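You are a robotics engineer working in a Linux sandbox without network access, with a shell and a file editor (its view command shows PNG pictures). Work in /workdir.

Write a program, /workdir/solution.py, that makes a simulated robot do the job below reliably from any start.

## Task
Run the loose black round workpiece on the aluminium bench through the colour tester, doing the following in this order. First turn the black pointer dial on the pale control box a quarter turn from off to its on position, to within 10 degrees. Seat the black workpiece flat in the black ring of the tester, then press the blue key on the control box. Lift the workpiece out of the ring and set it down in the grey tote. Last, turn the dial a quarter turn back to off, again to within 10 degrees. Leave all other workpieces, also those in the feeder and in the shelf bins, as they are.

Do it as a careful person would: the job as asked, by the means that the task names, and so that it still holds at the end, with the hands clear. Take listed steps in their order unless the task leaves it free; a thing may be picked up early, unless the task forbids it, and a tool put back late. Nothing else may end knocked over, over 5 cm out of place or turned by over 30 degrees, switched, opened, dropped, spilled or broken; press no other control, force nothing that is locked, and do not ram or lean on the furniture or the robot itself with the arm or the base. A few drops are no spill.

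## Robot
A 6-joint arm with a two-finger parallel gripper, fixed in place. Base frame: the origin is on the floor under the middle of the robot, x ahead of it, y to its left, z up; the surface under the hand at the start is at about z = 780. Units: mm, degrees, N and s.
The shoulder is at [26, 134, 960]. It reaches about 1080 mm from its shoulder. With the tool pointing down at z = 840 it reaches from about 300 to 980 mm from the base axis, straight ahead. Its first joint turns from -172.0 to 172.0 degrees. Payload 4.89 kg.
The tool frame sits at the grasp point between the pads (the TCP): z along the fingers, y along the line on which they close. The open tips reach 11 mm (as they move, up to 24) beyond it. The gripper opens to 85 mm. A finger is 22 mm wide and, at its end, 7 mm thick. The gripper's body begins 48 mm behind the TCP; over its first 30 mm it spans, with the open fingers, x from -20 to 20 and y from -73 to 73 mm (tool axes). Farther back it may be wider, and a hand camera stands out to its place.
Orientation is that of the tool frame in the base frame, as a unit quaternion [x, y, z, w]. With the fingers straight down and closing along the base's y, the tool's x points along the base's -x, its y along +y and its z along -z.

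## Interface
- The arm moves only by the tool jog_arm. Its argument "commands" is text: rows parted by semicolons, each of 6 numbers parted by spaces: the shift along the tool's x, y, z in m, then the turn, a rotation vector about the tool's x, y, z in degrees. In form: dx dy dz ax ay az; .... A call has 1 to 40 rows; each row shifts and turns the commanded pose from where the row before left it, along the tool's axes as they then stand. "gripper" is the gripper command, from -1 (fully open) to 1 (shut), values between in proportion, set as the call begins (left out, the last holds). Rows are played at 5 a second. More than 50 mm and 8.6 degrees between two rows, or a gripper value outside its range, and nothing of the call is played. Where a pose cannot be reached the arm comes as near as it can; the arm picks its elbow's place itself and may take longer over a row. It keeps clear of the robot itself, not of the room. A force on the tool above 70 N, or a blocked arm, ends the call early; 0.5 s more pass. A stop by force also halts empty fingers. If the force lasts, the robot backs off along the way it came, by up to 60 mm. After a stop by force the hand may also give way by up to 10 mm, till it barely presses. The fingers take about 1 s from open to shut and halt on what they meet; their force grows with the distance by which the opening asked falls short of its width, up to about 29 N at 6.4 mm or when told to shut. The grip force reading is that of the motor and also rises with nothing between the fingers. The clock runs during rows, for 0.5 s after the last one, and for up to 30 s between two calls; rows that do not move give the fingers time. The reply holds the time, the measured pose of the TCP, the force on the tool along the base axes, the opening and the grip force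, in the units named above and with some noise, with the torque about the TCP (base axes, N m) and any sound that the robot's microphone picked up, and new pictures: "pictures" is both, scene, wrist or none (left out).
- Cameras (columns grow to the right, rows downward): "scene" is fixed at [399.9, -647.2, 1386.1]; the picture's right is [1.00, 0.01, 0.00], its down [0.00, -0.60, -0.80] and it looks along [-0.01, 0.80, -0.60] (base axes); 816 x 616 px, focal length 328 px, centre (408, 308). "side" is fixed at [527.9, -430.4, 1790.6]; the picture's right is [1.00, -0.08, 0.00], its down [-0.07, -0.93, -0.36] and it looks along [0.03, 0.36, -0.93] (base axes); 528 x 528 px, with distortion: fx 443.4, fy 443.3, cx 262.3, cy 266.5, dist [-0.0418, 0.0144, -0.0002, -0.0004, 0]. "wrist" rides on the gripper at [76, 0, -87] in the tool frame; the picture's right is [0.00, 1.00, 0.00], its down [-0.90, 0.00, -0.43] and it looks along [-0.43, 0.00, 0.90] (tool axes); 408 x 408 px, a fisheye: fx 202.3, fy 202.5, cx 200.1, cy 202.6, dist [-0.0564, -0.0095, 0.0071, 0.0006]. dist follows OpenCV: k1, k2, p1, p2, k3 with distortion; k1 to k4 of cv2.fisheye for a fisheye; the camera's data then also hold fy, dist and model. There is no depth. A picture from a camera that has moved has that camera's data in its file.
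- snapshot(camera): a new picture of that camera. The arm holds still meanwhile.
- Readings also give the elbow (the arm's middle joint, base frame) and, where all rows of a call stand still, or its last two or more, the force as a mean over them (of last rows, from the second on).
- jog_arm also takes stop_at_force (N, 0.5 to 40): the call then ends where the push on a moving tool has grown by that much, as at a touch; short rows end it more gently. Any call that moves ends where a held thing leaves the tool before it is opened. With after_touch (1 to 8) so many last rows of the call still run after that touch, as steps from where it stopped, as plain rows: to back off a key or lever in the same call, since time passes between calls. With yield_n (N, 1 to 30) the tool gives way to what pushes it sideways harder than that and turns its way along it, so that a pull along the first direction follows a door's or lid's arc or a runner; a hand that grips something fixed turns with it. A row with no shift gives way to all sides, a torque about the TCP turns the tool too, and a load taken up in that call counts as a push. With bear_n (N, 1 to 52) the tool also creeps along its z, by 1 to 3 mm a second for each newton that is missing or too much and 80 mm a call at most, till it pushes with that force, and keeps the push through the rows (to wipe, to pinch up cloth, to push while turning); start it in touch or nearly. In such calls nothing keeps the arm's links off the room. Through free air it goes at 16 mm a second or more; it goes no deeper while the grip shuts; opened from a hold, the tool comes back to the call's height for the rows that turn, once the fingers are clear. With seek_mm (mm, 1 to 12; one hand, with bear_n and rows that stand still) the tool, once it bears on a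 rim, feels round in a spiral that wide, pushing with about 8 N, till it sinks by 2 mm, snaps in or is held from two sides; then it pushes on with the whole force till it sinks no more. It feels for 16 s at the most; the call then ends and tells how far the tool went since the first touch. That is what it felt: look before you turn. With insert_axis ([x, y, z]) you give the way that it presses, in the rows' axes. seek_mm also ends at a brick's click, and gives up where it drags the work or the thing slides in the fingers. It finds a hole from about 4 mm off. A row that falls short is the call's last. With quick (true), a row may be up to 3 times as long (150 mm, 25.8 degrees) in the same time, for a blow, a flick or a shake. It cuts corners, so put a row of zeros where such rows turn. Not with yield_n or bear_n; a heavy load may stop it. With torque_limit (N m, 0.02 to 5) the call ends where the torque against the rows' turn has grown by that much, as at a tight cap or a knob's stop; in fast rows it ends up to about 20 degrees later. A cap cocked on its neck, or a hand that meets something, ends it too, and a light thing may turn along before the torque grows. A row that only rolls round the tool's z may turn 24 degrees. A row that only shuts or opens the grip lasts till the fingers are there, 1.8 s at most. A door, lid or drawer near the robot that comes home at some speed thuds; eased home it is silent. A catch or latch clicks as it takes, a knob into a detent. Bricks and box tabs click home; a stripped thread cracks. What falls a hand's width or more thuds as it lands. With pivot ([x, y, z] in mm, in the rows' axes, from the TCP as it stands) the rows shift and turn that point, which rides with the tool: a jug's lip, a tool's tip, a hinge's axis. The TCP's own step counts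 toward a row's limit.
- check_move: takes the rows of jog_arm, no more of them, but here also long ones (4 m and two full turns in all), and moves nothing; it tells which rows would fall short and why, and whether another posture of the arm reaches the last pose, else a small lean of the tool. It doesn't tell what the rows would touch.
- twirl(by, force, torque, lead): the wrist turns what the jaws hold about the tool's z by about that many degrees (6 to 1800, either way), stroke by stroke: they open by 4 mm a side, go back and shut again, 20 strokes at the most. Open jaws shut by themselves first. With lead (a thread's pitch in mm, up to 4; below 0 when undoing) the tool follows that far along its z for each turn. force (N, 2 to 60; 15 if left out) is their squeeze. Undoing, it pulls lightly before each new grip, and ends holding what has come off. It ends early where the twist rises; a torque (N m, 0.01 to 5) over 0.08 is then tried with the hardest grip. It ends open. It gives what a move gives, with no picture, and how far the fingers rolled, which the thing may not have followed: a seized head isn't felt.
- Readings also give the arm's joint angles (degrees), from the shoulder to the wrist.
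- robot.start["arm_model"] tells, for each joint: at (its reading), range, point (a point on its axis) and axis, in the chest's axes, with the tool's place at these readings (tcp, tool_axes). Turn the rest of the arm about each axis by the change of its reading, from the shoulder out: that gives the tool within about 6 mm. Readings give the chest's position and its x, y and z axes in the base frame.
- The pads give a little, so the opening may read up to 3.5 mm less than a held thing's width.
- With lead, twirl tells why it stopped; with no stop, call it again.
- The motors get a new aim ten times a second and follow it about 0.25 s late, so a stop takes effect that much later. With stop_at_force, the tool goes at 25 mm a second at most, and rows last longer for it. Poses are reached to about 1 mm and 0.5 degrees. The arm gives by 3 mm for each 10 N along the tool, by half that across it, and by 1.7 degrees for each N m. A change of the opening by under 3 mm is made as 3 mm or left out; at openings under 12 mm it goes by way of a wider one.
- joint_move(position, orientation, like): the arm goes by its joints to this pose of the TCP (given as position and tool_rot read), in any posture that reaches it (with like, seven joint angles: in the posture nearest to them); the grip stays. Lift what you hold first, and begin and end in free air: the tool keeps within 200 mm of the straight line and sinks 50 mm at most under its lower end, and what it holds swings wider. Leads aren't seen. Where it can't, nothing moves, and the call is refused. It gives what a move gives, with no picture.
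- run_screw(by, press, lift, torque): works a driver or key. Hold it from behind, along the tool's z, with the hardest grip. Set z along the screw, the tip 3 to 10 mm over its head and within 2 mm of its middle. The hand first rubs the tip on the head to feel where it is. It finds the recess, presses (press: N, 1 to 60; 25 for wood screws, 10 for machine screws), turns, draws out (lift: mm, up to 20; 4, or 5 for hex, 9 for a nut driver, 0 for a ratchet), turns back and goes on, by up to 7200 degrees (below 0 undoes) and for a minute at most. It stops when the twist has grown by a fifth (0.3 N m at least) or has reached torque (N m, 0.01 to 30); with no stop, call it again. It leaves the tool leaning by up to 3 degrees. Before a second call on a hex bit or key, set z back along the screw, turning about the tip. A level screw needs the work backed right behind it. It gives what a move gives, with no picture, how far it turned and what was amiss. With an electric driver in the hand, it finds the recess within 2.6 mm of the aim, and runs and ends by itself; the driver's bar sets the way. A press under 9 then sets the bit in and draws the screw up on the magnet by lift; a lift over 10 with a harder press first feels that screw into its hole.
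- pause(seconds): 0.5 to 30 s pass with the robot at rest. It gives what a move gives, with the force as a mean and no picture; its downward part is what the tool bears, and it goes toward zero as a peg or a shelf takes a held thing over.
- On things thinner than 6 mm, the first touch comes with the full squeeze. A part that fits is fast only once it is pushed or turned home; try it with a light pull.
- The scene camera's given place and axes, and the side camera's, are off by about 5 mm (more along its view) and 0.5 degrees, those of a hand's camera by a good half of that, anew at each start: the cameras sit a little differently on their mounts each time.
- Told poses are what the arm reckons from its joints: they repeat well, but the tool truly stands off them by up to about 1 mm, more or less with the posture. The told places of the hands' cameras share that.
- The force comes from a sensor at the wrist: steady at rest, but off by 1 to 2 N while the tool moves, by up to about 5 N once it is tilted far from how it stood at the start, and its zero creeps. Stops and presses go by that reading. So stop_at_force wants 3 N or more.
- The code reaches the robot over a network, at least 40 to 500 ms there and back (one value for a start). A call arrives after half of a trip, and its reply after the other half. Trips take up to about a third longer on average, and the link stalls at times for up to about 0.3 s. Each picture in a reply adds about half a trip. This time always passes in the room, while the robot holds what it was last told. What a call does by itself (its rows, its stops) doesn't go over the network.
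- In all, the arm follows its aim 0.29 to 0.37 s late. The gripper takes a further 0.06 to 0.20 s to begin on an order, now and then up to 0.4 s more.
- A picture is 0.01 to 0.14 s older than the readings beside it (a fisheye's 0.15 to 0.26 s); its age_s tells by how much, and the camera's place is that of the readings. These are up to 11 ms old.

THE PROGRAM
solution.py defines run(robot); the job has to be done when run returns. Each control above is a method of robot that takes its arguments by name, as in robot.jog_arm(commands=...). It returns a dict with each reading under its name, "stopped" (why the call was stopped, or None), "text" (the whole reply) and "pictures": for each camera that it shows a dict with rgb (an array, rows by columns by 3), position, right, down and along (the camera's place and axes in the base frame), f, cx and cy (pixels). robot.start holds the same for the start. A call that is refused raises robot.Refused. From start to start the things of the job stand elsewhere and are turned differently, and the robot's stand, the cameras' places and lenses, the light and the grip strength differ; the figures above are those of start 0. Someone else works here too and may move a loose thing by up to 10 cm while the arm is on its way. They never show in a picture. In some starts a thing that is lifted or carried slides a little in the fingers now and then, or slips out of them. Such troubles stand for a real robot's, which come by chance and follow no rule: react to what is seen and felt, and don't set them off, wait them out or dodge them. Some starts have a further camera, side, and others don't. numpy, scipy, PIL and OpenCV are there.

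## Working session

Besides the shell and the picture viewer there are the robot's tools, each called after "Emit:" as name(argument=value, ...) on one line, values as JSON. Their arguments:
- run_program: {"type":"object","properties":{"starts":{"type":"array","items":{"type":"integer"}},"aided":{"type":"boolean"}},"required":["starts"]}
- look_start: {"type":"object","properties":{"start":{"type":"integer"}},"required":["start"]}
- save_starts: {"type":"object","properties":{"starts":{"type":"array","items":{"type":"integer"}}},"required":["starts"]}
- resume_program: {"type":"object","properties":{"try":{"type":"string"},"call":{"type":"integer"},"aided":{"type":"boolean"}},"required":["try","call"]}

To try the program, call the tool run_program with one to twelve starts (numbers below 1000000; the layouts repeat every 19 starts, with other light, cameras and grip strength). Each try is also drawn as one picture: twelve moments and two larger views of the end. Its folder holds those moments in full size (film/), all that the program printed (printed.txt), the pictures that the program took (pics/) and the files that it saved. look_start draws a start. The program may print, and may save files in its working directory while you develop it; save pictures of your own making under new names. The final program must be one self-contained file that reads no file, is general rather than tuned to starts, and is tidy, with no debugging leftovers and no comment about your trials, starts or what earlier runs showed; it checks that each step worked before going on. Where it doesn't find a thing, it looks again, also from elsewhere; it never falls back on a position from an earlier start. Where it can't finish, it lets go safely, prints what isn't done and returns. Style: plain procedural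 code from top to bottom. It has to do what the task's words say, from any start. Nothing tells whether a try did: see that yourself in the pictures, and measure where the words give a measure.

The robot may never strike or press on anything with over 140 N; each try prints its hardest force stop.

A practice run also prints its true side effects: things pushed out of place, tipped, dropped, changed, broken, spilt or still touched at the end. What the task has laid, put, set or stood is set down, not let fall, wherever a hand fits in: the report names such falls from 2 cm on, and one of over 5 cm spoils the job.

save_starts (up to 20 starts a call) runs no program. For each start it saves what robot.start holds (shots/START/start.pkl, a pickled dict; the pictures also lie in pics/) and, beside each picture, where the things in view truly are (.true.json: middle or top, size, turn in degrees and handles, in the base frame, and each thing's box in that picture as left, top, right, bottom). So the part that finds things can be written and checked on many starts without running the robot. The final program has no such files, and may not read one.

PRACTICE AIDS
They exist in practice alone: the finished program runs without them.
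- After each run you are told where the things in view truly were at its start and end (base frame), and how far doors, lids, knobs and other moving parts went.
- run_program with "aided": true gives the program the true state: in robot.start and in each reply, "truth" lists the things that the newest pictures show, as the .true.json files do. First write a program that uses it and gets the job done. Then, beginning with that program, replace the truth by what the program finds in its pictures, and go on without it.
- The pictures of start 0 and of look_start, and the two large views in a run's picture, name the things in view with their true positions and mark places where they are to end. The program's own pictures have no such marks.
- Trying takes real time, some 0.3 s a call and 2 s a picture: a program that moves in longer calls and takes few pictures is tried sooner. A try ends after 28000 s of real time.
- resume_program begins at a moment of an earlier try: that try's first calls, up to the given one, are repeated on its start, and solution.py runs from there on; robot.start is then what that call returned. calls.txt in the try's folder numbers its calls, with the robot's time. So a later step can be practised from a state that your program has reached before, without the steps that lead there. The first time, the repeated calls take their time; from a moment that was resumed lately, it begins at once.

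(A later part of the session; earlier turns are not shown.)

```bash
cd /workdir && cat mk.sh && cat src/a_head.py src/b_see.py
```

```text
#!/bin/sh
cd /workdir
cat src/*.py | python3 -c "import sys;sys.stdout.write(sys.stdin.read().rstrip('\n')+'\n')" > solution.py
for f in "$@"; do cat dev/$f.py >> solution.py; done
python3 -m py_compile solution.py && wc -l solution.py
"""Run the loose black workpiece through the colour tester and into the tote.

Everything is found with the hand camera. Lengths are in mm, angles in degrees.
A pose is [x, y, z, yaw, lean about the tool's x, lean about the tool's y];
with all three angles at zero the fingers point down and close along the base's y.
"""
import itertools
from types import SimpleNamespace

import cv2
import numpy as np
from scipy import ndimage
from scipy.optimize import least_squares
from scipy.spatial.transform import Rotation

# Sizes of the things, and their heights over the floor.
BENCH = 780.0
PIECE_RADIUS, PIECE_HEIGHT = 20.0, 22.0
PANEL_TOP, KEY_TOP, KEY_RADIUS = BENCH + 55, BENCH + 58, 12.0
DIAL_BASE_TOP, DIAL_TOP, DIAL_RADIUS, DIAL_BAR = BENCH + 61, BENCH + 75, 16.5, 10.0
KEY_TO_GREEN, KEY_TO_DIAL = 41.0, 98.0
DIAL_OFF, DIAL_ON = -90.0, -180.0       # the pointer's heading, counted from the line blue key -> dial
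NEST_FLOOR, RING_TOP, RING_INNER, RING_OUTER = BENCH + 10, BENCH + 16, 22.0, 30.0
SENSOR_TOP, RING_TO_LAMP = BENCH + 48, 61.0
TOTE_FLOOR, TOTE_RIM, RIM_WIDTH = BENCH + 4, BENCH + 120, 12.0
TOTE_HALF = np.array([150.0, 100.0])

# The robot: first axis, shoulder height, sideways and forward offset of the wrist, its height over the TCP.
ARM_AXIS = np.array([60.0, 0.0])
SHOULDER, WRIST_SIDE, WRIST_AHEAD, WRIST_UP = 960.0, 133.0, 100.0, 242.0
ARM_STRETCH, NEAREST_REACH, WRIST_TURN = 795.0, 255.0, 160.0
FULL_OPENING, FINGER_HALF_WIDTH, CAMERA_ASIDE = 85.0, 11.0, 76.0

# Ways of working.
TRAVEL = TOTE_RIM + 65      # TCP height at which the hand and its load pass over everything
OVERLOOK = TRAVEL + 70       # TCP height for a first look at a place
LOW_CARRY = BENCH + 38      # height of the workpiece's foot while it is carried over open bench
TIP_LIFT = 7.5              # fingertips over the workpiece's foot, so that they stay above the ring
PIECE_OPENING, DIAL_OPENING = 56.0, 26.0
EDGE_BLUR = 0.25            # how much smaller a dark thing looks than it is
ATTEMPTS = 6


# ---------------------------------------------------------------- geometry

def heading(angle):
    return np.stack([np.cos(np.radians(angle)), np.sin(np.radians(angle))], -1)


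def angle_of(vector):
    return float(np.degrees(np.arctan2(vector[1], vector[0])))


def wrap(angle, period=360.0):
    return (angle + period / 2) % period - period / 2


def distance(a, b):
    return float(np.linalg.norm(np.subtract(a[:2], b[:2])))


def frame(angle):
    """Rows: the unit vectors along and across a heading."""
    return heading(np.array([angle, angle + 90.0]))


def pose_at(xy, z, yaw, lean=(0.0, 0.0)):
    return np.array([xy[0], xy[1], z, yaw, lean[0], lean[1]], float)


def tool_axes(pose):
    yaw = Rotation.from_euler("z", pose[3], degrees=True).as_matrix()
    lean = Rotation.from_euler("XY", pose[4:], degrees=True).as_matrix()
    return yaw @ np.diag([-1.0, 1.0, -1.0]) @ lean


def pose_of(reading, near_yaw):
    axes = np.diag([-1.0, 1.0, -1.0]) @ Rotation.from_quat(reading["tool_rot"]).as_matrix()
    turn, lean_x, lean_y = Rotation.from_matrix(axes).as_euler("ZXY", degrees=True)
    return np.r_[reading["position"], near_yaw + wrap(-turn - near_yaw), lean_x, lean_y]


def bearing(xy):
    """The first joint's angle with the tool over xy; the wrist is mid-range at this yaw."""
    arm = np.asarray(xy[:2]) - ARM_AXIS
    return angle_of(arm) - np.degrees(np.arcsin(min(1.0, WRIST_SIDE / np.linalg.norm(arm))))


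def easy_yaw(xy, yaw, period=360.0):
    """Among equivalent yaws, the one that leaves the wrist most room."""
    return bearing(xy) + wrap(yaw - bearing(xy), period)


def farthest_reach(z):
    level = np.sqrt(max(ARM_STRETCH ** 2 - (z + WRIST_UP - SHOULDER) ** 2, 0.0))
    return float(np.hypot(level + WRIST_AHEAD, WRIST_SIDE))


def within_reach(pose):
    """The pose, drawn towards or away from the robot as far as the arm needs."""
    arm = pose[:2] - WRIST_UP * tool_axes(pose)[:2, 2] - ARM_AXIS
    length = np.linalg.norm(arm)
    shift = np.clip(length, NEAREST_REACH, farthest_reach(pose[2])) - length
    return np.r_[pose[:2] + arm / length * shift, pose[2:]]


def drawn_back(pose, z):
    """The pose moved along the fingers to the height z."""
    along = tool_axes(pose)[:, 2]
    return np.r_[pose[:3] + along * (z - pose[2]) / along[2], pose[3:]]


def pose_with(point, place, angles):
    """The pose with these angles that brings a point of the tool frame to a place."""
    return np.r_[place - tool_axes(np.r_[place, angles]) @ point, angles]


def camera_over(xy, z, yaw):
    return pose_at(xy[:2] + CAMERA_ASIDE * heading(yaw), z, yaw)


def tip_length(opening):
    """How far the fingertips reach beyond the TCP; they swing on links."""
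    return float(np.sqrt(57.0 ** 2 - (opening / 2 - 6) ** 2) - 33.0)


def hand_boxes(opening):
    """The hand as boxes (x, y and z ranges) in the tool frame: fingers first, then body and camera."""
    gap, tip = opening / 2, tip_length(opening)
    boxes = []
    for side in (-1, 1):
        boxes.append([(-11, 11), (side * gap, side * (gap + 9)), (tip - 38, tip)])
        boxes.append([(-18, 18), (side * gap, side * min(gap + 32, 73)), (-50, tip - 36)])
        boxes.append([(-20, 20), (0, side * 73), (-90, -47)])
    boxes.append([(-38, 38), (-38, 38), (-160, -95)])
    boxes.append([(-57, -30), (-22, 22), (-122, -82)])
    boxes.append([(38, 98), (-16, 16), (-125, -84)])
    return boxes


def box_points(box, spacing=10.0):
    lines = [np.linspace(a, b, int(abs(b - a) // spacing) + 2) for a, b in box]
    return np.array(list(itertools.product(*lines)))


# ---------------------------------------------------------------- pictures

def mounted(picture, mount):
    """The fisheye camera of a picture, moved by the mount's shift (mm) and turn (degrees)."""
    axes = Rotation.from_matrix(np.stack([picture["right"], picture["down"], picture["along"]], 1)).as_matrix()
    return {"position": picture["position"] + axes @ mount[:3],
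            "axes": axes @ Rotation.from_rotvec(mount[3:], degrees=True).as_matrix(),
            "focal": np.array([picture["f"], picture.get("fy", picture["f"])]),
            "centre": np.array([picture["cx"], picture["cy"]]),
            "bend": np.r_[np.asarray(picture["dist"])[::-1], 1.0]}


def project(camera, points):
    local = (np.asarray(points, float) - camera["position"]) @ camera["axes"]
    side = np.maximum(np.hypot(local[..., 0], local[..., 1]), 1e-9)
    angle = np.minimum(np.arctan2(side, local[..., 2]), 1.5)
    radius = angle * np.polyval(camera["bend"], angle ** 2)
    return camera["centre"] + camera["focal"] * local[..., :2] * (radius / side)[..., None]


def make_view(picture, mount, pose, opening):
    """A camera with its picture as layers, and a mask of what the hand and the lens leave visible."""
    view = mounted(picture, mount)
    rgb = picture["rgb"].astype(np.float32)
    red, green, blue = np.moveaxis(np.log(rgb + 12), 2, 0)
    clear = np.zeros(rgb.shape[:2], np.uint8)
    cv2.circle(clear, tuple(int(c) for c in view["centre"]), int(view["focal"][0]), 1, -1)
    for box in hand_boxes(opening)[:6]:
        outline = project(view, pose[:3] + box_points(box) @ tool_axes(pose).T)
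        cv2.fillConvexPoly(clear, cv2.convexHull(outline.astype(np.int32)), 0)
    view.update(picture=picture, pose=pose, grey=rgb.mean(2), light=np.log(rgb.mean(2) + 8), no_red=rgb[..., 0].copy(),
                blue=blue - np.maximum(red, green), green=green - np.maximum(red, blue), cool=blue - red,
                colour=np.ptp([red, green, blue], axis=0),
                clear=cv2.erode(clear, np.ones((7, 7), np.uint8)).astype(np.float32))
    return view


def sample(view, layer, xy, z):
    """A layer of the picture at the points xy (rows by columns by 2) of the level plane z."""
    pixels = project(view, np.dstack([xy, np.full(xy.shape[:2], z)])).astype(np.float32)
    return cv2.remap(view[layer], pixels[..., 0], pixels[..., 1],
                     cv2.INTER_LINEAR if layer == "clear" else cv2.INTER_CUBIC)


def grid(centre, half, step):
    line = np.arange(-half, half + step / 2, step)
    return np.dstack(np.meshgrid(centre[0] + line, centre[1] + line, indexing="ij"))


def search_grid(view, z):
    """A grid over what the camera sees of the plane z, about as fine as its pixels."""
    height = view["position"][2] - z
    step = max(1.5, height / 220)
    middle = drawn_back(np.r_[view["position"], view["pose"][3:]], z)
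    return grid(middle, max(1.2 * height, 250.0), step), step


def around(image, radius, count=16):
    """For each cell the values on a circle around it, sorted."""
    shifted = [cv2.warpAffine(image, np.array([[1, 0, dx], [0, 1, dy]]), image.shape[::-1],
                              borderMode=cv2.BORDER_REPLICATE)
               for dx, dy in radius * heading(np.arange(count) * 360 / count)]
    return np.sort(shifted, axis=0)


def in_sight(view, xy, z, margin):
    """Which cells of a grid are visible together with a margin (in cells) around them."""
    return ndimage.distance_transform_edt(sample(view, "clear", xy, z) > 0.5) > margin


def peaks(score, least, spacing, count):
    cells = np.argwhere((score > least) & (score == ndimage.maximum_filter(score, int(spacing) | 1)))
    return sorted(map(tuple, cells), key=lambda cell: -score[cell])[:count]


def edge_offsets(view, layer, xy, z, normals, window, sign=1):
    """Along each normal, where the steepest edge of that sign lies (0: of either), and how steep it is."""
    pixel = np.linalg.norm(np.r_[xy.mean(0), z] - view["position"]) / view["focal"][0]
    steps = np.arange(-window - 3 * pixel, window + 3 * pixel, pixel / 8)
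    profiles = sample(view, layer, xy[:, None] + normals[:, None] * steps[:, None], z)
    slope = ndimage.gaussian_filter1d(profiles, 5.0, axis=1, order=1) * 8
    slope = slope * sign if sign else np.abs(slope)
    slope[:, np.abs(steps) > window] = -np.inf
    return steps[slope.argmax(1)], slope.max(1), pixel


def robust_solve(matrix, values, scale):
    weights = np.ones(len(values))
    for _ in range(10):
        solution = np.linalg.lstsq(matrix * weights[:, None], values * weights, rcond=None)[0]
        misfit = values - matrix @ solution
        weights = 1 / np.sqrt(1 + (misfit / scale) ** 2)
    return solution, misfit


def outline(view, centre, radius, foot, top, hole=False):
    """The outline of an upright cylinder (or hole), cast from the camera on its mid-height plane."""
    eye, normals = view["position"], heading(np.arange(0, 360, 5.0))
    scales = ((foot + top) / 2 - eye[2]) / (np.array([foot, top]) - eye[2])
    middles = eye[:2] + (centre - eye[:2]) * scales[:, None]
    extent = normals @ middles.T + radius * scales
    end = extent.argmin(1) if hole else extent.argmax(1)
    return middles[end] + normals * (radius * scales[end])[:, None], normals


def fit_round(view, centre, radius, foot, top, layer="grey", hole=False):
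    """Fit a dark round thing near centre: its middle, its excess radius, the share of its outline that fits."""
    centre, excess, z = np.array(centre[:2], float), 0.0, (foot + top) / 2
    for window in (7.0, 3.5, 2.5):
        points, normals = outline(view, centre, radius + excess, foot, top, hole)
        seen = sample(view, "clear", points[None], z)[0] > 0.5
        if seen.sum() < 24:
            return centre, excess, 0.0
        offsets, slopes, pixel = edge_offsets(view, layer, points[seen], z, normals[seen], window, -1 if hole else 1)
        change, misfit = robust_solve(np.c_[normals[seen], np.ones(seen.sum())], offsets, 0.4 * pixel)
        centre, excess = centre + change[:2], excess + change[2]
    return centre, excess, float(np.mean((np.abs(misfit) < 0.8 * pixel) & (slopes > 1.0)))


# ---------------------------------------------------------------- finding the things

def find_panel(view):
    """The blue key and the heading from it over the green key to the dial, or None."""
    xy, step = search_grid(view, KEY_TOP)
    seen = in_sight(view, xy, KEY_TOP, 10 / step)
    spots = []
    for layer, sign, radius in (("blue", 1, 20), ("green", 1, 20), ("light", -0.4, 30)):
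        image = cv2.GaussianBlur(sign * sample(view, layer, xy, KEY_TOP), (0, 0), 3.5 / step)
        spots.append((image - around(image, radius / step)[11]) * seen)
    best, found, angles = 0.12, None, np.arange(0, 360, 2.0)
    for cell in peaks(spots[0], best, 30 / step, 8):
        green, dark = [ndimage.map_coordinates(spot, (cell + heading(angles) * length / step).T, order=1)
                       for spot, length in ((spots[1], KEY_TO_GREEN), (spots[2], KEY_TO_DIAL))]
        way = np.argmax(np.minimum(green, dark) + green)
        score = min(spots[0][cell], green[way], dark[way])
        if score > best:
            best, found = score, (xy[cell], angles[way])
    return found


def pointer_angle(view, dial):
    """The heading of the white line on the dial's bar, or None."""
    angles = np.arange(0, 360, 1.0)
    line = dial + heading(angles)[:, None] * np.arange(12.0, 19.5)[:, None]
    middle, left, right = [sample(view, "light", line + side * heading(angles + 90)[:, None], DIAL_TOP).mean(1)
                           for side in (0.0, 3.2, -3.2)]
    ridge = middle - np.maximum(left, right)
    return float(angles[ridge.argmax()]) if ridge.max() > 0.2 else None


def find_ring(view):
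    """The middle of a black ring of the tester's size with a bright inside, or None."""
    z = (NEST_FLOOR + RING_TOP) / 2
    xy, step = search_grid(view, z)
    light = cv2.GaussianBlur(sample(view, "light", xy, z), (0, 0), 1.2 / step)
    bright = np.minimum(around(light, 11 / step)[1], around(light, 37 / step)[4])
    score = (bright - around(light, 26 / step)[13]) * in_sight(view, xy, z, 30 / step)
    for cell in peaks(score, 0.3, 40 / step, 3):
        centre, excess, share = fit_round(view, xy[cell], RING_OUTER, NEST_FLOOR, RING_TOP)
        if share > 0.75 and abs(excess) < 3:
            return centre
    return None


def sensor_heading(view, ring):
    """The heading from the ring to the blue sensor housing."""
    angles = np.arange(0, 360, 1.0)
    xy = ring + heading(angles)[:, None] * np.arange(55.0, 120.0, 2.0)[:, None]
    cool = sample(view, "cool", xy, SENSOR_TOP)
    blueness = np.clip(cool - np.median(cool), 0, 0.4) * sample(view, "clear", xy, SENSOR_TOP)
    return float(angles[ndimage.gaussian_filter1d(blueness.mean(1), 20, mode="wrap").argmax()])


def lamp_brightness(view, ring, sensor):
    """How much brighter the tester's middle lamp is than the housing around it (log ratio)."""
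    xy = grid(ring + RING_TO_LAMP * heading(sensor), 10.0, 0.5)
    light = cv2.GaussianBlur(sample(view, "light", xy, SENSOR_TOP), (0, 0), 3)
    return float(light[8:-8, 8:-8].max() - np.percentile(light, 25))


def rim_points(tote, inset):
    """Points on the tote's rim, inset from its outer edge, with their outward normals and side numbers."""
    points, normals, sides = [], [], []
    for side, normal in enumerate(heading(np.arange(4) * 90.0)):
        along = np.linspace(-1, 1, 16) * (TOTE_HALF[1 - side % 2] - 25)
        points += list(normal * (TOTE_HALF[side % 2] - inset) + along[:, None] * normal[::-1] * [-1, 1])
        normals += [normal] * 16
        sides += [side] * 16
    return tote[:2] + np.array(points) @ frame(tote[2]), np.array(normals) @ frame(tote[2]), np.array(sides)


def fit_tote(view, tote):
    """Fit both edges of the rim near tote (x, y, heading); also tell how well three of its sides are borne out."""
    for window in (9.0, 5.0, 4.0):
        rows, values, marks = [], [], []
        for inset, sign in ((RIM_WIDTH, 1), (0.0, 0)):
            points, normals, sides = rim_points(tote, inset)
            offsets, slopes, pixel = edge_offsets(view, "light", points, TOTE_RIM, normals, window, sign)
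            good = (sample(view, "clear", points[None], TOTE_RIM)[0] > 0.5) & (slopes > 0.015)
            lever = (points - tote[:2])[:, ::-1] * [-1, 1]
            rows.append(np.c_[normals, np.radians((lever * normals).sum(1))][good])
            values.append(offsets[good])
            marks.append(sides[good])
        rows, values, marks = np.vstack(rows), np.concatenate(values), np.concatenate(marks)
        if len(values) < 30:
            return tote, 0.0
        change, misfit = robust_solve(rows, values, 1.5)
        tote = tote + change
    shares = np.bincount(marks[np.abs(misfit) < 2.5], minlength=4) / 32
    return tote, float(np.sort(shares)[1:].mean())


def find_tote(view):
    """The tote's middle and the heading of its long side, or None."""
    step, candidates = 3.0, []
    xy = grid(view["position"], 1.2 * (view["position"][2] - TOTE_RIM) + 200, step)
    light = cv2.GaussianBlur(sample(view, "light", xy, TOTE_RIM), (0, 0), 0.8)
    slope = np.dstack(np.gradient(light)) * in_sight(view, xy, TOTE_RIM, 2)[..., None]
    size = int(np.linalg.norm(TOTE_HALF) / step) + 2
    for angle in np.arange(0, 180, 3.0):
        score = 0
        for inset in (RIM_WIDTH, 0.0):
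            points, normals, sides = rim_points(np.array([0.0, 0.0, angle]), inset)
            for side in range(4):
                normal = normals[sides == side][0]
                across, along = slope @ normal, slope @ (normal[::-1] * [-1, 1])
                edge = np.clip((across if inset else np.abs(across)) - np.abs(along), -0.02, 0.05)
                edge = np.pad(edge.astype(np.float32), size)
                for i, j in np.round(points[sides == side][::2] / step).astype(int) + size:
                    score = score + edge[i:i + len(xy), j:j + len(xy)]
        cell = np.unravel_index(score.argmax(), score.shape)
        candidates.append((score[cell], np.r_[xy[cell], angle]))
    candidates.sort(key=lambda candidate: -candidate[0])
    tote, share = max((fit_tote(view, tote) for _, tote in candidates[:4]), key=lambda fit: fit[1])
    return tote if share > 0.65 else None


def find_pieces(view):
    """Places of black things of about the workpiece's size, the clearest first."""
    z = BENCH + PIECE_HEIGHT / 2
    xy, step = search_grid(view, z)
    light = cv2.GaussianBlur(sample(view, "light", xy, z), (0, 0), 1.5 / step)
    colour = cv2.GaussianBlur(sample(view, "colour", xy, z), (0, 0), 5 / step)
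    score = around(light, 31 / step)[4] - np.maximum(around(light, 11 / step)[13], around(light, 5 / step)[13])
    score = cv2.GaussianBlur(score, (0, 0), 2 / step) * in_sight(view, xy, z, 18 / step) * (colour < 0.35)
    found = []
    for cell in peaks(score, 0.12, 40 / step, 16):
        centre, excess, share = fit_round(view, xy[cell], PIECE_RADIUS, BENCH, BENCH + PIECE_HEIGHT)
        if share > 0.4 and abs(excess) < 6:
            found.append((share + min(score[cell], 0.5) - abs(excess) / 10, centre))
    return [centre for _, centre in sorted(found, key=lambda entry: -entry[0])]


def is_dark(view, xy, z, half):
    """Whether a square patch is darker all over than what lies round it."""
    inside, outside = [sample(view, "light", grid(xy, size, size / 15), z) for size in (half, 45.0)]
    return np.percentile(outside, 70) - np.percentile(inside, 90) > 0.15


def flat_piece(view, xy, floor):
    """From straight above, the middle of a workpiece that stands on a flat face near xy; or None."""
    centre, excess, share = fit_round(view, xy, PIECE_RADIUS, floor, floor + PIECE_HEIGHT)
    fits = share > 0.6 and -2 < excess < 2.5 and is_dark(view, centre, floor + PIECE_HEIGHT, 11.0)
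    return centre if fits else None


def piece_on_edge(view, xy, floor):
    """From straight above, the middle of a workpiece on its edge and the heading of its axis; or None."""
    patch = grid(xy, 45.0, 1.0)
    light = sample(view, "light", patch, floor + 1.4 * PIECE_RADIUS)
    dark = light < (np.median(light[38:-38, 38:-38]) + np.median(light)) / 2
    blobs, _ = ndimage.label(ndimage.binary_opening(ndimage.binary_fill_holes(dark), np.ones((9, 9))))
    cells = patch[blobs == np.bincount(blobs[38:-38, 38:-38].ravel()).argmax()]
    middle, sides, angle = cv2.minAreaRect(cells.astype(np.float32))
    fits = abs(max(sides) - 2 * PIECE_RADIUS) < 5 and abs(min(sides) - PIECE_HEIGHT) < 5
    return (np.array(middle), angle + 90 * (sides[0] > sides[1])) if fits else None


def measure_piece(view, guess):
    """From close by, the foot of an upright workpiece near guess, its range told by its size; or None."""
    eye, half = view["position"], np.array([0, 0, PIECE_HEIGHT / 2])
    for offset in ((0, 0, 0), (0, 0, -8), (7, 0, 0), (-7, 0, 0), (0, 7, 0), (0, -7, 0)):
        foot = guess + offset
        for _ in range(3):
            centre, excess, share = fit_round(view, foot, PIECE_RADIUS, foot[2], foot[2] + PIECE_HEIGHT)
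            scale = PIECE_RADIUS / (PIECE_RADIUS + np.clip(excess + EDGE_BLUR, -3, 3))
            foot = eye + (np.r_[centre, foot[2]] + half - eye) * scale - half
        if share > 0.8 and np.linalg.norm(foot - guess) < 18:
            return foot
    return None


def piece_at_ring(view, ring, sensor):
    """The middle of a workpiece that lies in or on the ring, or None; the view is from straight above."""
    xy = grid(ring, 70.0, 1.0)
    light = sample(view, "light", xy, RING_TOP)
    on_ring = np.abs(np.linalg.norm(xy - ring, axis=2) - (RING_INNER + RING_OUTER) / 2) < 5.5
    bright = ~on_ring & ((xy - ring) @ heading(sensor) < RING_OUTER)
    dark = light < 0.6 * np.median(light[on_ring]) + 0.4 * np.median(light[bright])
    disc = np.linalg.norm(grid((0, 0), RING_INNER, 1.0), axis=2) < RING_INNER
    score = cv2.filter2D(np.where(dark, 1.0, -1.0) * bright, -1, disc / disc.sum())
    return xy[np.unravel_index(score.argmax(), score.shape)] if score.max() > 0.3 else None


def clutter(view, foot, yaw):
    """The share of the ground under the open fingertips that does not look like its surroundings."""
    tip = grid((0.0, PIECE_OPENING / 2 + 6), 8.0, 1.0) * [1.8, 1]
    xy, z = foot[:2] + np.vstack([tip, -tip]) @ frame(yaw), foot[2] + TIP_LIFT
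    usual = np.median(sample(view, "light", grid(foot, 60.0, 4.0), z))
    return float(np.mean((sample(view, "light", xy, z) < usual - 0.4) | (sample(view, "colour", xy, z) > 0.4)))
```

```bash
cd /workdir && cat src/c_move.py src/d_find.py
```

```text
# ---------------------------------------------------------------- moving

def take_reading(job, reading):
    joints = reading["joint angles"]
    job.reading, job.pose = reading, pose_of(reading, joints[0] - joints[-1])


def holding(job):
    return abs(job.reading["grip_width"] - 2 * PIECE_RADIUS) < 3.5 and job.shut and not dropped(job)


def dropped(job):
    return "left the tool" in (job.reading["stopped"] or "")


def rows_between(start, end, step, turn):
    """Rows of jog_arm from one pose to another, each of at most step mm and turn degrees."""
    count = max(np.linalg.norm(end[:3] - start[:3]) / step, np.abs(end[3:] - start[3:]).sum() / turn)
    poses, rows = np.linspace(start, end, 2 + int(count)), []
    for here, there in zip(poses, poses[1:]):
        into_tool = tool_axes(here).T
        rotation = Rotation.from_matrix(into_tool @ tool_axes(there)).as_rotvec(degrees=True)
        rows.append(np.r_[into_tool @ (there[:3] - here[:3]) / 1000, rotation])
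    return rows


def play(job, rows, **options):
    """Play rows, and tell whether they ran to their end."""
    for first in range(0, len(rows), 40):
        commands = "; ".join(" ".join(f"{value:.6f}" for value in row) for row in rows[first:first + 40])
        take_reading(job, job.robot.jog_arm(commands=commands, **options))
        if job.reading["stopped"]:
            return False
    return True


def move(job, *poses, step=45.0, turn=8.0, **limits):
    """Go straight from pose to pose; False if one of the limits or a dropped load ended the move.

    Rows are relative, so the commanded pose is kept in job.aim and eased towards the measured one.
    """
    way = [job.aim, *poses]
    rows = [row for start, end in zip(way, way[1:]) for row in rows_between(start, end, step, turn)]
    arrived = play(job, rows + [np.zeros(6)], **limits)
    job.aim = 0.7 * way[-1] + 0.3 * job.pose if arrived else job.pose
    if not (arrived or limits or dropped(job)):
        raise RuntimeError(f"the arm was held up ({job.reading['stopped']})")
    return arrived


def travel(job, goal, step=45.0):
    """Go to a pose by way of a height that clears everything on the bench."""
    up, over = [drawn_back(pose, max(pose[2], TRAVEL)) for pose in (job.aim, goal)]
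    way = np.linspace(up, over, 2 + int(distance(up, over) / (3 * step)))
    return move(job, *map(within_reach, way), goal, step=step)


def set_opening(job, width):
    job.shut = width == 0
    play(job, [np.zeros(6)], gripper=1 - 2 * width / FULL_OPENING)


def look(job):
    picture = job.robot.snapshot(camera="wrist")["pictures"]["wrist"]
    return make_view(picture, job.mount, job.pose, job.reading["grip_width"])


def look_from(job, pose):
    travel(job, within_reach(pose))
    return look(job)


def solids(job):
    """The tall things on the bench as boxes: middle, heading, half sizes and top."""
    boxes = [(job.key + 25 * heading(job.axis), job.axis, (125, 60), PANEL_TOP + 38),
             (job.ring + 88 * heading(job.sensor), job.sensor, (40, 35), SENSOR_TOP)]
    for side in range(4):
        angle = job.tote[2] + 90 * side
        middle = job.tote[:2] + (TOTE_HALF[side % 2] - 8) * heading(angle)
        boxes.append((middle, angle, (8, TOTE_HALF[1 - side % 2]), TOTE_RIM))
    return boxes


def gap_to_solids(job, points):
    gaps = [np.c_[np.abs((points[:, :2] - middle) @ frame(angle).T) - half, points[:, 2] - top].max(1).min()
            for middle, angle, half, top in solids(job)]
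    return float(min(gaps))


def clearance(job, poses):
    """The least gap between the tall things and the hand, with a workpiece, at any of these poses."""
    load = [(-PIECE_RADIUS, PIECE_RADIUS)] * 2 + [(10, 30)]
    hand = np.vstack([box_points(box) for box in hand_boxes(PIECE_OPENING) + [load]])
    return min(gap_to_solids(job, pose[:3] + hand @ tool_axes(pose).T) for pose in poses)


def floor_at(job, xy):
    inside = np.abs(frame(job.tote[2]) @ (xy[:2] - job.tote[:2])) < TOTE_HALF - RIM_WIDTH
    return TOTE_FLOOR if inside.all() else BENCH


# ---------------------------------------------------------------- searching

def lookouts(job, near=None):
    """Views to search in: from over the likely place, if there is one, then from all along the bench."""
    if near is not None:
        for turn in (0, -90):
            yield look_from(job, camera_over(near, OVERLOOK, bearing(near) + turn))
    for height, angles in ((BENCH + 370, (-25, 15)), (BENCH + 320, (40, -5, -50))):
        for angle, lean in itertools.product(angles, (0, -25)):
            yield look_from(job, pose_at(ARM_AXIS + 450 * heading(angle), height, angle, (0, lean)))


def sight_keys(job, key, axis):
    """Pixels of the blue and the green key, as seen with the hand turned several ways."""
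    sightings = []
    for along, z, turn in ((80, 105, 80), (50, 105, 0), (30, 105, -90), (KEY_TO_DIAL, 65, 0)):
        xy = key + along * heading(axis)
        view = look_from(job, pose_at(xy, PANEL_TOP + z, easy_yaw(xy, axis + 90, 180) + turn))
        panel = find_panel(view)
        if panel is None:
            continue
        key, axis = panel
        for number in (0, 1):
            guess = key + number * KEY_TO_GREEN * heading(axis)
            centre, excess, share = fit_round(view, guess, KEY_RADIUS, PANEL_TOP, KEY_TOP, "no_red")
            if share > 0.7 and abs(excess) < 2.5:
                sightings.append((view["picture"], number, project(view, np.r_[centre, KEY_TOP])))
    return sightings


def keys_misfit(unknowns, sightings):
    mount, keys = unknowns[:6], unknowns[6:].reshape(2, 2)
    misses = [(project(mounted(picture, mount), np.r_[keys[number], KEY_TOP]) - pixel) / 0.3
              for picture, number, pixel in sightings]
    return np.r_[np.ravel(misses), mount[:3] / 2.5, mount[3:] / 0.3]


def locate_panel(job):
    """Find the control box; its keys also tell how the hand camera sits on its mount."""
    for view in lookouts(job):
        panel = find_panel(view)
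        sightings = sight_keys(job, *panel) if panel else []
        if len(sightings) < 6:
            continue
        fit = least_squares(keys_misfit, np.r_[job.mount, panel[0], panel[0]], args=(sightings,))
        if np.abs(fit.fun[:-6]).max() < 5:
            job.mount, job.key, job.axis = fit.x[:6], fit.x[6:8], angle_of(fit.x[8:] - fit.x[6:8])
            job.dial = job.key + KEY_TO_DIAL * heading(job.axis)
            return
    raise RuntimeError("the control box was not found")


def look_at_tester(job):
    return look_from(job, camera_over(job.ring, SENSOR_TOP + 52, easy_yaw(job.ring, job.sensor)))


def locate_tester(job):
    """Find the ring and the side of it on which the sensor housing stands."""
    for view in lookouts(job):
        ring = find_ring(view)
        if ring is None:
            continue
        view = look_from(job, camera_over(ring, TRAVEL, easy_yaw(ring, angle_of(job.dial - ring))))
        job.ring = find_ring(view)
        if job.ring is None:
            continue
        job.sensor = sensor_heading(view, job.ring)
        job.ring, excess, share = fit_round(look_at_tester(job), job.ring, RING_OUTER, NEST_FLOOR, RING_TOP)
        if share > 0.75 and abs(excess) < 1.5:
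            return
    raise RuntimeError("the tester's ring was not found")


def locate_tote(job):
    for view in lookouts(job):
        tote = find_tote(view)
        if tote is None:
            continue
        view = look_from(job, camera_over(tote, TOTE_RIM + 170, easy_yaw(tote, tote[2] + 90, 180)))
        job.tote, share = fit_tote(view, tote)
        if share > 0.6:
            return
    raise RuntimeError("the tote was not found")


def touches_ring(job, xy):
    return distance(xy, job.ring) < RING_OUTER + PIECE_RADIUS + 5


def towards_robot(job):
    """The unit vector across the tester that points to the robot's side of it."""
    across = heading(job.sensor + 90)
    return across * np.sign(across @ (ARM_AXIS - job.ring))


def on_open_bench(job, xy):
    """Whether xy is in reach, off the devices, and not behind the tester where the feeder is."""
    place = pose_at(xy, BENCH, 0)
    return (distance(within_reach(place), place) < 50 and gap_to_solids(job, place[None, :3]) > 0
            and (xy - job.ring) @ towards_robot(job) > -100)


def inspect_place(job, xy):
    """Look straight down on xy. If the workpiece is there: its foot, its axis if on edge, and the view."""
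    view, floor = look_from(job, camera_over(xy, OVERLOOK, bearing(xy))), floor_at(job, xy)
    centre = flat_piece(view, xy, floor)
    found = (centre, None) if centre is not None else piece_on_edge(view, xy, floor)
    return found and (np.r_[found[0], floor], found[1], view)


def locate_piece(job):
    """Find the loose black workpiece; the answer is that of inspect_place."""
    if job.piece is not None and distance(job.piece, job.ring) < 100:
        view = look_at_tester(job)
        xy = piece_at_ring(view, job.ring, job.sensor)
        if xy is not None and touches_ring(job, xy):
            return np.r_[xy, NEST_FLOOR], None, view
    ruled_out = [job.ring]
    for view in lookouts(job, job.piece):
        for xy in [xy for xy in find_pieces(view) if on_open_bench(job, xy)][:3]:
            if min(distance(xy, place) for place in ruled_out) < 8:
                continue
            found = inspect_place(job, xy)
            if found:
                return found
            ruled_out.append(xy)
    raise RuntimeError("the black workpiece was not found")
```

```bash
cd /workdir && cat src/e_job.py; cat dev/t5.py dev/off.py dev/drops.py; ls dev runs
```

```text
# ---------------------------------------------------------------- handling the workpiece

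def grasp_pose(foot, yaw, lean):
    """The pose in which the fingers close on a workpiece; they may lean in the plane of their pads."""
    lift = TIP_LIFT + FINGER_HALF_WIDTH * abs(np.sin(np.radians(lean)))
    return pose_with([0, 0, tip_length(2 * PIECE_RADIUS)], foot + [0, 0, lift], [yaw, 0, lean])


def plan_grasp(job, view, foot, edge, liked):
    """The grasp near a liked yaw that keeps the hand off the tall things and the fingertips off the small."""
    if distance(foot, job.ring) < 10:
        return grasp_pose(foot, easy_yaw(foot, job.sensor), 0.0)
    yaws = liked + np.arange(0, 360, 15) if edge is None else edge + np.array([0, 180])
    options = []
    for yaw, lean in itertools.product(easy_yaw(foot, yaws), (0.0, -10.0, 10.0, -20.0, 20.0)):
        pose = grasp_pose(foot, yaw, lean)
        strain = distance(within_reach(pose), pose) + 10 * max(0, abs(yaw - bearing(foot)) - WRIST_TURN)
        options.append((strain - min(clearance(job, [pose]), 20) + 30 * clutter(view, foot, yaw)
                        + 0.3 * abs(lean) + 0.03 * abs(yaw - liked), pose))
    return min(options, key=lambda option: option[0])[1]


def reach_round(job, grasp, foot):
    """Feel the way down to the grasp, and tell whether the workpiece is seen between the fingers."""
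    travel(job, within_reach(drawn_back(grasp, TRAVEL)))
    if not move(job, grasp, step=4.0, stop_at_force=6):
        if job.pose[2] > grasp[2] + 12:
            return False
        move(job, drawn_back(job.aim, job.aim[2] + 3))
    return is_dark(look(job), foot, foot[2] + PIECE_HEIGHT / 2, 12.0)


def pick_up(job):
    """Grip the workpiece, unless it is in the hand already."""
    if holding(job):
        return
    for turn in (0, 0, 0, 60, -60, 90):
        if job.aim[2] < BENCH + 90:
            move(job, drawn_back(job.aim, BENCH + 90))
        set_opening(job, PIECE_OPENING)
        job.piece, edge, view = locate_piece(job)
        grasp = plan_grasp(job, view, job.piece, edge, easy_yaw(job.piece, job.sensor + turn))
        if not reach_round(job, grasp, job.piece):
            continue
        set_opening(job, 0)
        if holding(job):
            job.hold = tool_axes(job.pose).T @ (job.piece - job.pose[:3]) * [1, 0, 1]
            job.lean, job.on_edge = grasp[4:], edge is not None
            return
        set_opening(job, PIECE_OPENING)
    raise RuntimeError("the workpiece could not be gripped")


def held_foot(job):
    return job.pose[:3] + tool_axes(job.pose) @ job.hold


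def still_held(job):
    """Whether the workpiece is in the hand; it is last known to be under the hand either way."""
    job.piece = held_foot(job)
    return holding(job)


def load_pose(job, xy, z, yaw):
    """The pose that brings the foot of the held workpiece to xy and z, upright."""
    return pose_with(job.hold, np.r_[xy[:2], z], [yaw, *job.lean])


def carry(job, xy, yaw):
    """Carry the workpiece to xy: low over the bench where a way is free, else over everything."""
    goal = load_pose(job, xy, LOW_CARRY, yaw)
    start = drawn_back(job.aim, goal[2])
    margin = min(15.0, clearance(job, [start]) - 3, clearance(job, [goal]) - 3)
    for aside in (0, 60, -60, 120, -120, 180, -180):
        via = np.r_[(start[:2] + goal[:2]) / 2 + aside * heading(angle_of(goal - start) + 90), start[2:]]
        way = np.vstack([np.linspace(start, via, 15), np.linspace(via, goal, 15)])
        if clearance(job, way) > max(margin, 3) and distance(within_reach(via), via) < 1:
            if move(job, start, step=10.0):
                move(job, via, goal, step=25.0)
            break
    else:
        travel(job, goal, step=25.0)
    return still_held(job)


def check_hold(job):
    """See where the workpiece sits in the fingers now."""
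    foot = measure_piece(look(job), held_foot(job))
    if foot is not None:
        job.hold = tool_axes(job.pose).T @ (foot - job.pose[:3])


def set_down(job, xy, floor, yaw, tolerance):
    """Lower the workpiece until it touches, and let go if that is at the floor's height."""
    near = load_pose(job, xy, floor + 22, yaw)
    if (move(job, np.r_[near[:2], job.aim[2], near[3:]], step=20.0)
            and move(job, near, step=10.0, stop_at_force=8)):
        move(job, load_pose(job, xy, floor - 10, yaw), step=2.0, stop_at_force=6)
    if not (still_held(job) and job.reading["stopped"] and job.piece[2] - floor < tolerance):
        return False
    set_opening(job, PIECE_OPENING)
    return True


def beside_ring(job):
    return job.ring + 130 * towards_robot(job)


def is_seated(job, view):
    xy = piece_at_ring(view, job.ring, job.sensor)
    return xy is not None and distance(xy, job.ring) < 4


# ---------------------------------------------------------------- the steps

def turn_dial(job, start, goal):
    """Turn the dial from one position to the other, until its pointer is seen to be there."""
    midway = job.axis + (start + goal) / 2
    yaw = easy_yaw(job.dial, midway, 180) + (start - goal) / 2
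    for _ in range(ATTEMPTS):
        set_opening(job, FULL_OPENING)
        view = look_from(job, pose_at(job.dial, DIAL_TOP + 45, yaw))
        dial, _, share = fit_round(view, job.dial, DIAL_RADIUS, PANEL_TOP, DIAL_BASE_TOP)
        pointer = pointer_angle(view, dial)
        if share < 0.6 or pointer is None or abs(wrap(pointer - midway)) > 60:
            yaw = easy_yaw(job.dial, yaw + 50, 180)
            continue
        turn = wrap(job.axis + goal - pointer)
        if abs(turn) < 5:
            return
        yaw = easy_yaw(dial, midway, 180) + wrap(pointer - midway)
        grip = pose_at(dial, DIAL_BASE_TOP + 3.5 + tip_length(DIAL_BAR), yaw)
        set_opening(job, DIAL_OPENING)
        move(job, drawn_back(grip, DIAL_TOP + 35))
        if move(job, grip, step=4.0, stop_at_force=6):
            set_opening(job, 0)
            if abs(job.reading["grip_width"] - DIAL_BAR) < 5:
                move(job, job.aim + [0, 0, 0, turn, 0, 0], turn=5.0, torque_limit=0.6)
            set_opening(job, DIAL_OPENING)
        move(job, drawn_back(job.aim, DIAL_TOP + 45))
        yaw = job.aim[3]
    raise RuntimeError("the dial was not seen to reach its position")


def seat_piece(job):
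    """Seat the workpiece in the ring; return the view that shows it there."""
    spot, yaw = beside_ring(job), easy_yaw(job.ring, job.sensor)
    for _ in range(ATTEMPTS):
        pick_up(job)
        if not carry(job, spot, yaw):
            continue
        if job.on_edge:
            job.lean = np.array([0, min(job.lean[1] + 45, 50)])     # so that it tips flat when let go
            set_down(job, spot, BENCH, yaw, 15.0)
            continue
        check_hold(job)
        if set_down(job, job.ring, NEST_FLOOR, yaw, 3.0):
            view = look_at_tester(job)
            if is_seated(job, view):
                return view
        elif holding(job) and carry(job, spot, yaw):
            set_down(job, spot, BENCH, yaw, 15.0)
    raise RuntimeError("the workpiece would not seat in the ring")


def press_key(job, force):
    """Press the blue key with the shut fingertips, leaning outward as far as the reach asks."""
    yaw = easy_yaw(job.key, job.axis, 180)
    outward = frame(yaw) @ heading(angle_of(job.key - ARM_AXIS))
    for lean in (0, 4, 8, 12):
        touch = pose_with([0, 0, tip_length(0)], np.r_[job.key, KEY_TOP], [yaw, *(-lean * outward[::-1])])
        above = drawn_back(touch, touch[2] + 45)
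        if distance(within_reach(above), above) < 0.5:
            break
    set_opening(job, 0)
    travel(job, above)
    move(job, drawn_back(touch, touch[2] + 12))
    move(job, drawn_back(touch, touch[2] - 8), step=2.0, stop_at_force=force)
    move(job, above)
    set_opening(job, PIECE_OPENING)


def test_piece(job, before):
    """Press the key until the tester's lamp shows that it has read the workpiece."""
    unlit = lamp_brightness(before, job.ring, job.sensor)
    for attempt in range(3):
        press_key(job, 7 + 2 * attempt)
        view = look_at_tester(job)
        if lamp_brightness(view, job.ring, job.sensor) > unlit + 0.2:
            return
        if attempt > 0 or not is_seated(job, view):
            seat_piece(job)
    raise RuntimeError("the tester's lamp did not light")


def put_in_tote(job):
    for _ in range(ATTEMPTS):
        pick_up(job)
        if distance(job.piece, job.ring) < 60 and not carry(job, beside_ring(job), job.aim[3]):
            continue
        yaw = easy_yaw(job.tote, job.tote[2], 180)
        travel(job, camera_over(job.tote[:2] - 40 * heading(yaw), TRAVEL, yaw) + [0, 0, 0, 0, *job.lean], step=25.0)
        if not still_held(job):
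            continue
        tote, share = fit_tote(look(job), job.tote)
        if share < 0.5:
            locate_tote(job)
            continue
        job.tote, yaw = tote, yaw + wrap(tote[2] - yaw, 180)
        spots = [tote[:2] + shift * heading(yaw) for shift in (20, 0, 40, -20, -40)]
        spot = max(spots, key=lambda xy: min(10, clearance(job, [load_pose(job, xy, TOTE_FLOOR, yaw)])))
        if set_down(job, spot, TOTE_FLOOR, yaw, 15.0):
            foot = (inspect_place(job, spot) or locate_piece(job))[0]
            if foot[2] == TOTE_FLOOR:
                return
    raise RuntimeError("the workpiece was not seen to stand in the tote")


def withdraw(job):
    """Set down whatever is still held, then take the open hand up and clear."""
    if holding(job):
        move(job, np.r_[job.aim[:2], BENCH + 15, job.aim[3:]], step=4.0, stop_at_force=6)
    if job.shut:
        set_opening(job, min(job.reading["grip_width"] + 16, FULL_OPENING))
    travel(job, within_reach(pose_at(job.aim, max(job.aim[2], OVERLOOK), job.aim[3])))


def run(robot):
    job = SimpleNamespace(robot=robot, mount=np.zeros(6), piece=None, shut=False)
    take_reading(job, robot.start)
    job.aim = job.pose
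    to_do = ["turn the dial on", "seat the workpiece", "press the blue key",
             "set the workpiece in the tote", "turn the dial off"]
    try:
        locate_panel(job)
        locate_tester(job)
        locate_tote(job)
        turn_dial(job, DIAL_OFF, DIAL_ON)
        to_do.pop(0)
        seated = seat_piece(job)
        to_do.pop(0)
        test_piece(job, seated)
        to_do.pop(0)
        put_in_tote(job)
        to_do.pop(0)
        turn_dial(job, DIAL_ON, DIAL_OFF)
        to_do.pop(0)
    except (RuntimeError, robot.Refused) as trouble:
        print(f"Stopped: {trouble}. Not done: {', '.join(to_do)}.")
    try:
        withdraw(job)
    except (RuntimeError, robot.Refused) as trouble:
        print(f"The hand could not be taken clear: {trouble}.")
exec(open('dev/off.py').read())
for d in sorted(glob.glob('runs/00[567]_*')):
    P=pics(d[5:]);m=P[-1]['mount'];o=[];ranks=[]
    for i,p in enumerate(P):
        b=[t for t in p['truth'] if t['name']=='round workpiece']
        if p['pose'][2]<830 and p['opening']>50 and b:
            dk=is_dark(PV(p,m),p['pose'][:2],791,12.); near=distance(b[0]['centre'],p['pose'])
            if dk!=(near<8): o.append(f'{i}:dark={dk} d={near:.0f}')
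        if p['pose'][2]<1000: continue
        v=PV(p,m); C=find_pieces(v); r='-'
        for k,xy in enumerate(C):
            if b and distance(xy,b[0]['centre'])<20: r=str(k); continue
            if distance(xy,v['position'])<200:
                if flat_piece(v,xy,780.) is not None: o.append(f'{i}:flat{xy.round()}')
                elif piece_on_edge(v,xy,780.): o.append(f'{i}:edge{xy.round()}')
        ranks.append(r+'/'+str(len(C)))
    print(d[5:],' '.join(ranks[:22]),'|',*o)
import pickle,glob,sys,time,os,json
exec(open('/workdir/src/a_head.py').read()+open('/workdir/src/b_see.py').read())
np.set_printoptions(precision=1,suppress=True,linewidth=200)
M=pickle.load(open('dev/mounts.pkl','rb'))
def truth(r, name): return [t for t in r['truth'] if t['name'] == name]
def V(r,m=np.zeros(6)):
    rd=r.get('reading',r)
    return make_view(r['pictures']['wrist'],m,pose_of(rd,0),rd['grip_width'])
def logs():
    for f in sorted(glob.glob('runs/004*/log.pkl')):
        n=f.split('/')[1];yield n[9:],dict(pickle.load(open(f,'rb'))),M[n]
def starts(ids):
    for i in ids:
        s=pickle.load(open(f'shots/{i}/start.pkl','rb'));s['truth']=json.load(open(f'shots/{i}/pics/000_wrist.true.json'))['things'];yield i,s
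sys.path.insert(0,'/workdir/dev');from mont import mont,lab
def pics(run): return pickle.load(open(f'/workdir/runs/{run}/pics.pkl','rb'))
def PV(p,m=None): return make_view(p['picture'],p['mount'] if m is None else m,p['pose'],p['opening'])
def dots(im,v,xy,z,c=(0,255,0)):
    for u in project(v,np.c_[xy,np.full(len(xy),z)]): cv2.circle(im,(int(round(u[0])),int(round(u[1]))),1,c,-1)
    return im


# ======== practice: let the piece fall on purpose, then recover
def _drop(job, a, b, frac, step):
    here = a + (b - a) * frac
    n = max(distance(a, b), 1)
    lead = a + (b - a) * max(0, frac - 3 * step / n)
    (travel if lead[2] > 900 else move)(job, lead)
    if not still_held(job): return
    move(job, a + (b - a) * min(1, frac + 1 * step / n), step=step, gripper=-0.2)
    job.piece = held_foot(job)
    set_opening(job, 0)
    r = job.robot.snapshot(camera='scene'); t = [t for t in r['truth'] if t['name'] == 'round workpiece']
    _w('DROPPED at', job.pose[:3], 'true', [(x['centre'], x.get('tilt')) for x in t[:1]])
def turn_dial(job, a, b): pass
def test_piece(job, v): pass
def seat_piece(job):
    rng = np.random.default_rng(int(job.robot.start['position'][0] * 10) + _SEED)
    yaw = easy_yaw(job.ring, job.sensor)
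    for k in range(_N):
        pick_up(job)
        if not carry(job, beside_ring(job), yaw): continue
        if k % 2 == 0:
            _drop(job, job.aim, load_pose(job, job.ring, LOW_CARRY, yaw), rng.uniform(0.55, 1.0), 20.)
        else:
            a = drawn_back(job.aim, TRAVEL); b = np.r_[job.tote[:2], TRAVEL, a[3:]]
            _drop(job, a, b, rng.uniform(0.1, 0.9), 25.)
_SEED, _N = 0, 8
dev:
base.py
cam.py
drops.py
e1.py
e2.py
e3.py
ed.py
harness.py
mont.py
mounts.pkl
off.py
p1.py
t1.py
t2.py
t3.py
t4.py
t5.py
t6.py

runs:
002_start0
003_start0
004_start1
004_start10
004_start11
004_start14
004_start15
004_start16
004_start2
004_start4
004_start5
004_start6
004_start7
004_start8
005_start4
006_start0
006_start1
006_start13
006_start14
006_start16
006_start3
006_start5
006_start6
007_start15
007_start2
007_start7
007_start9
```

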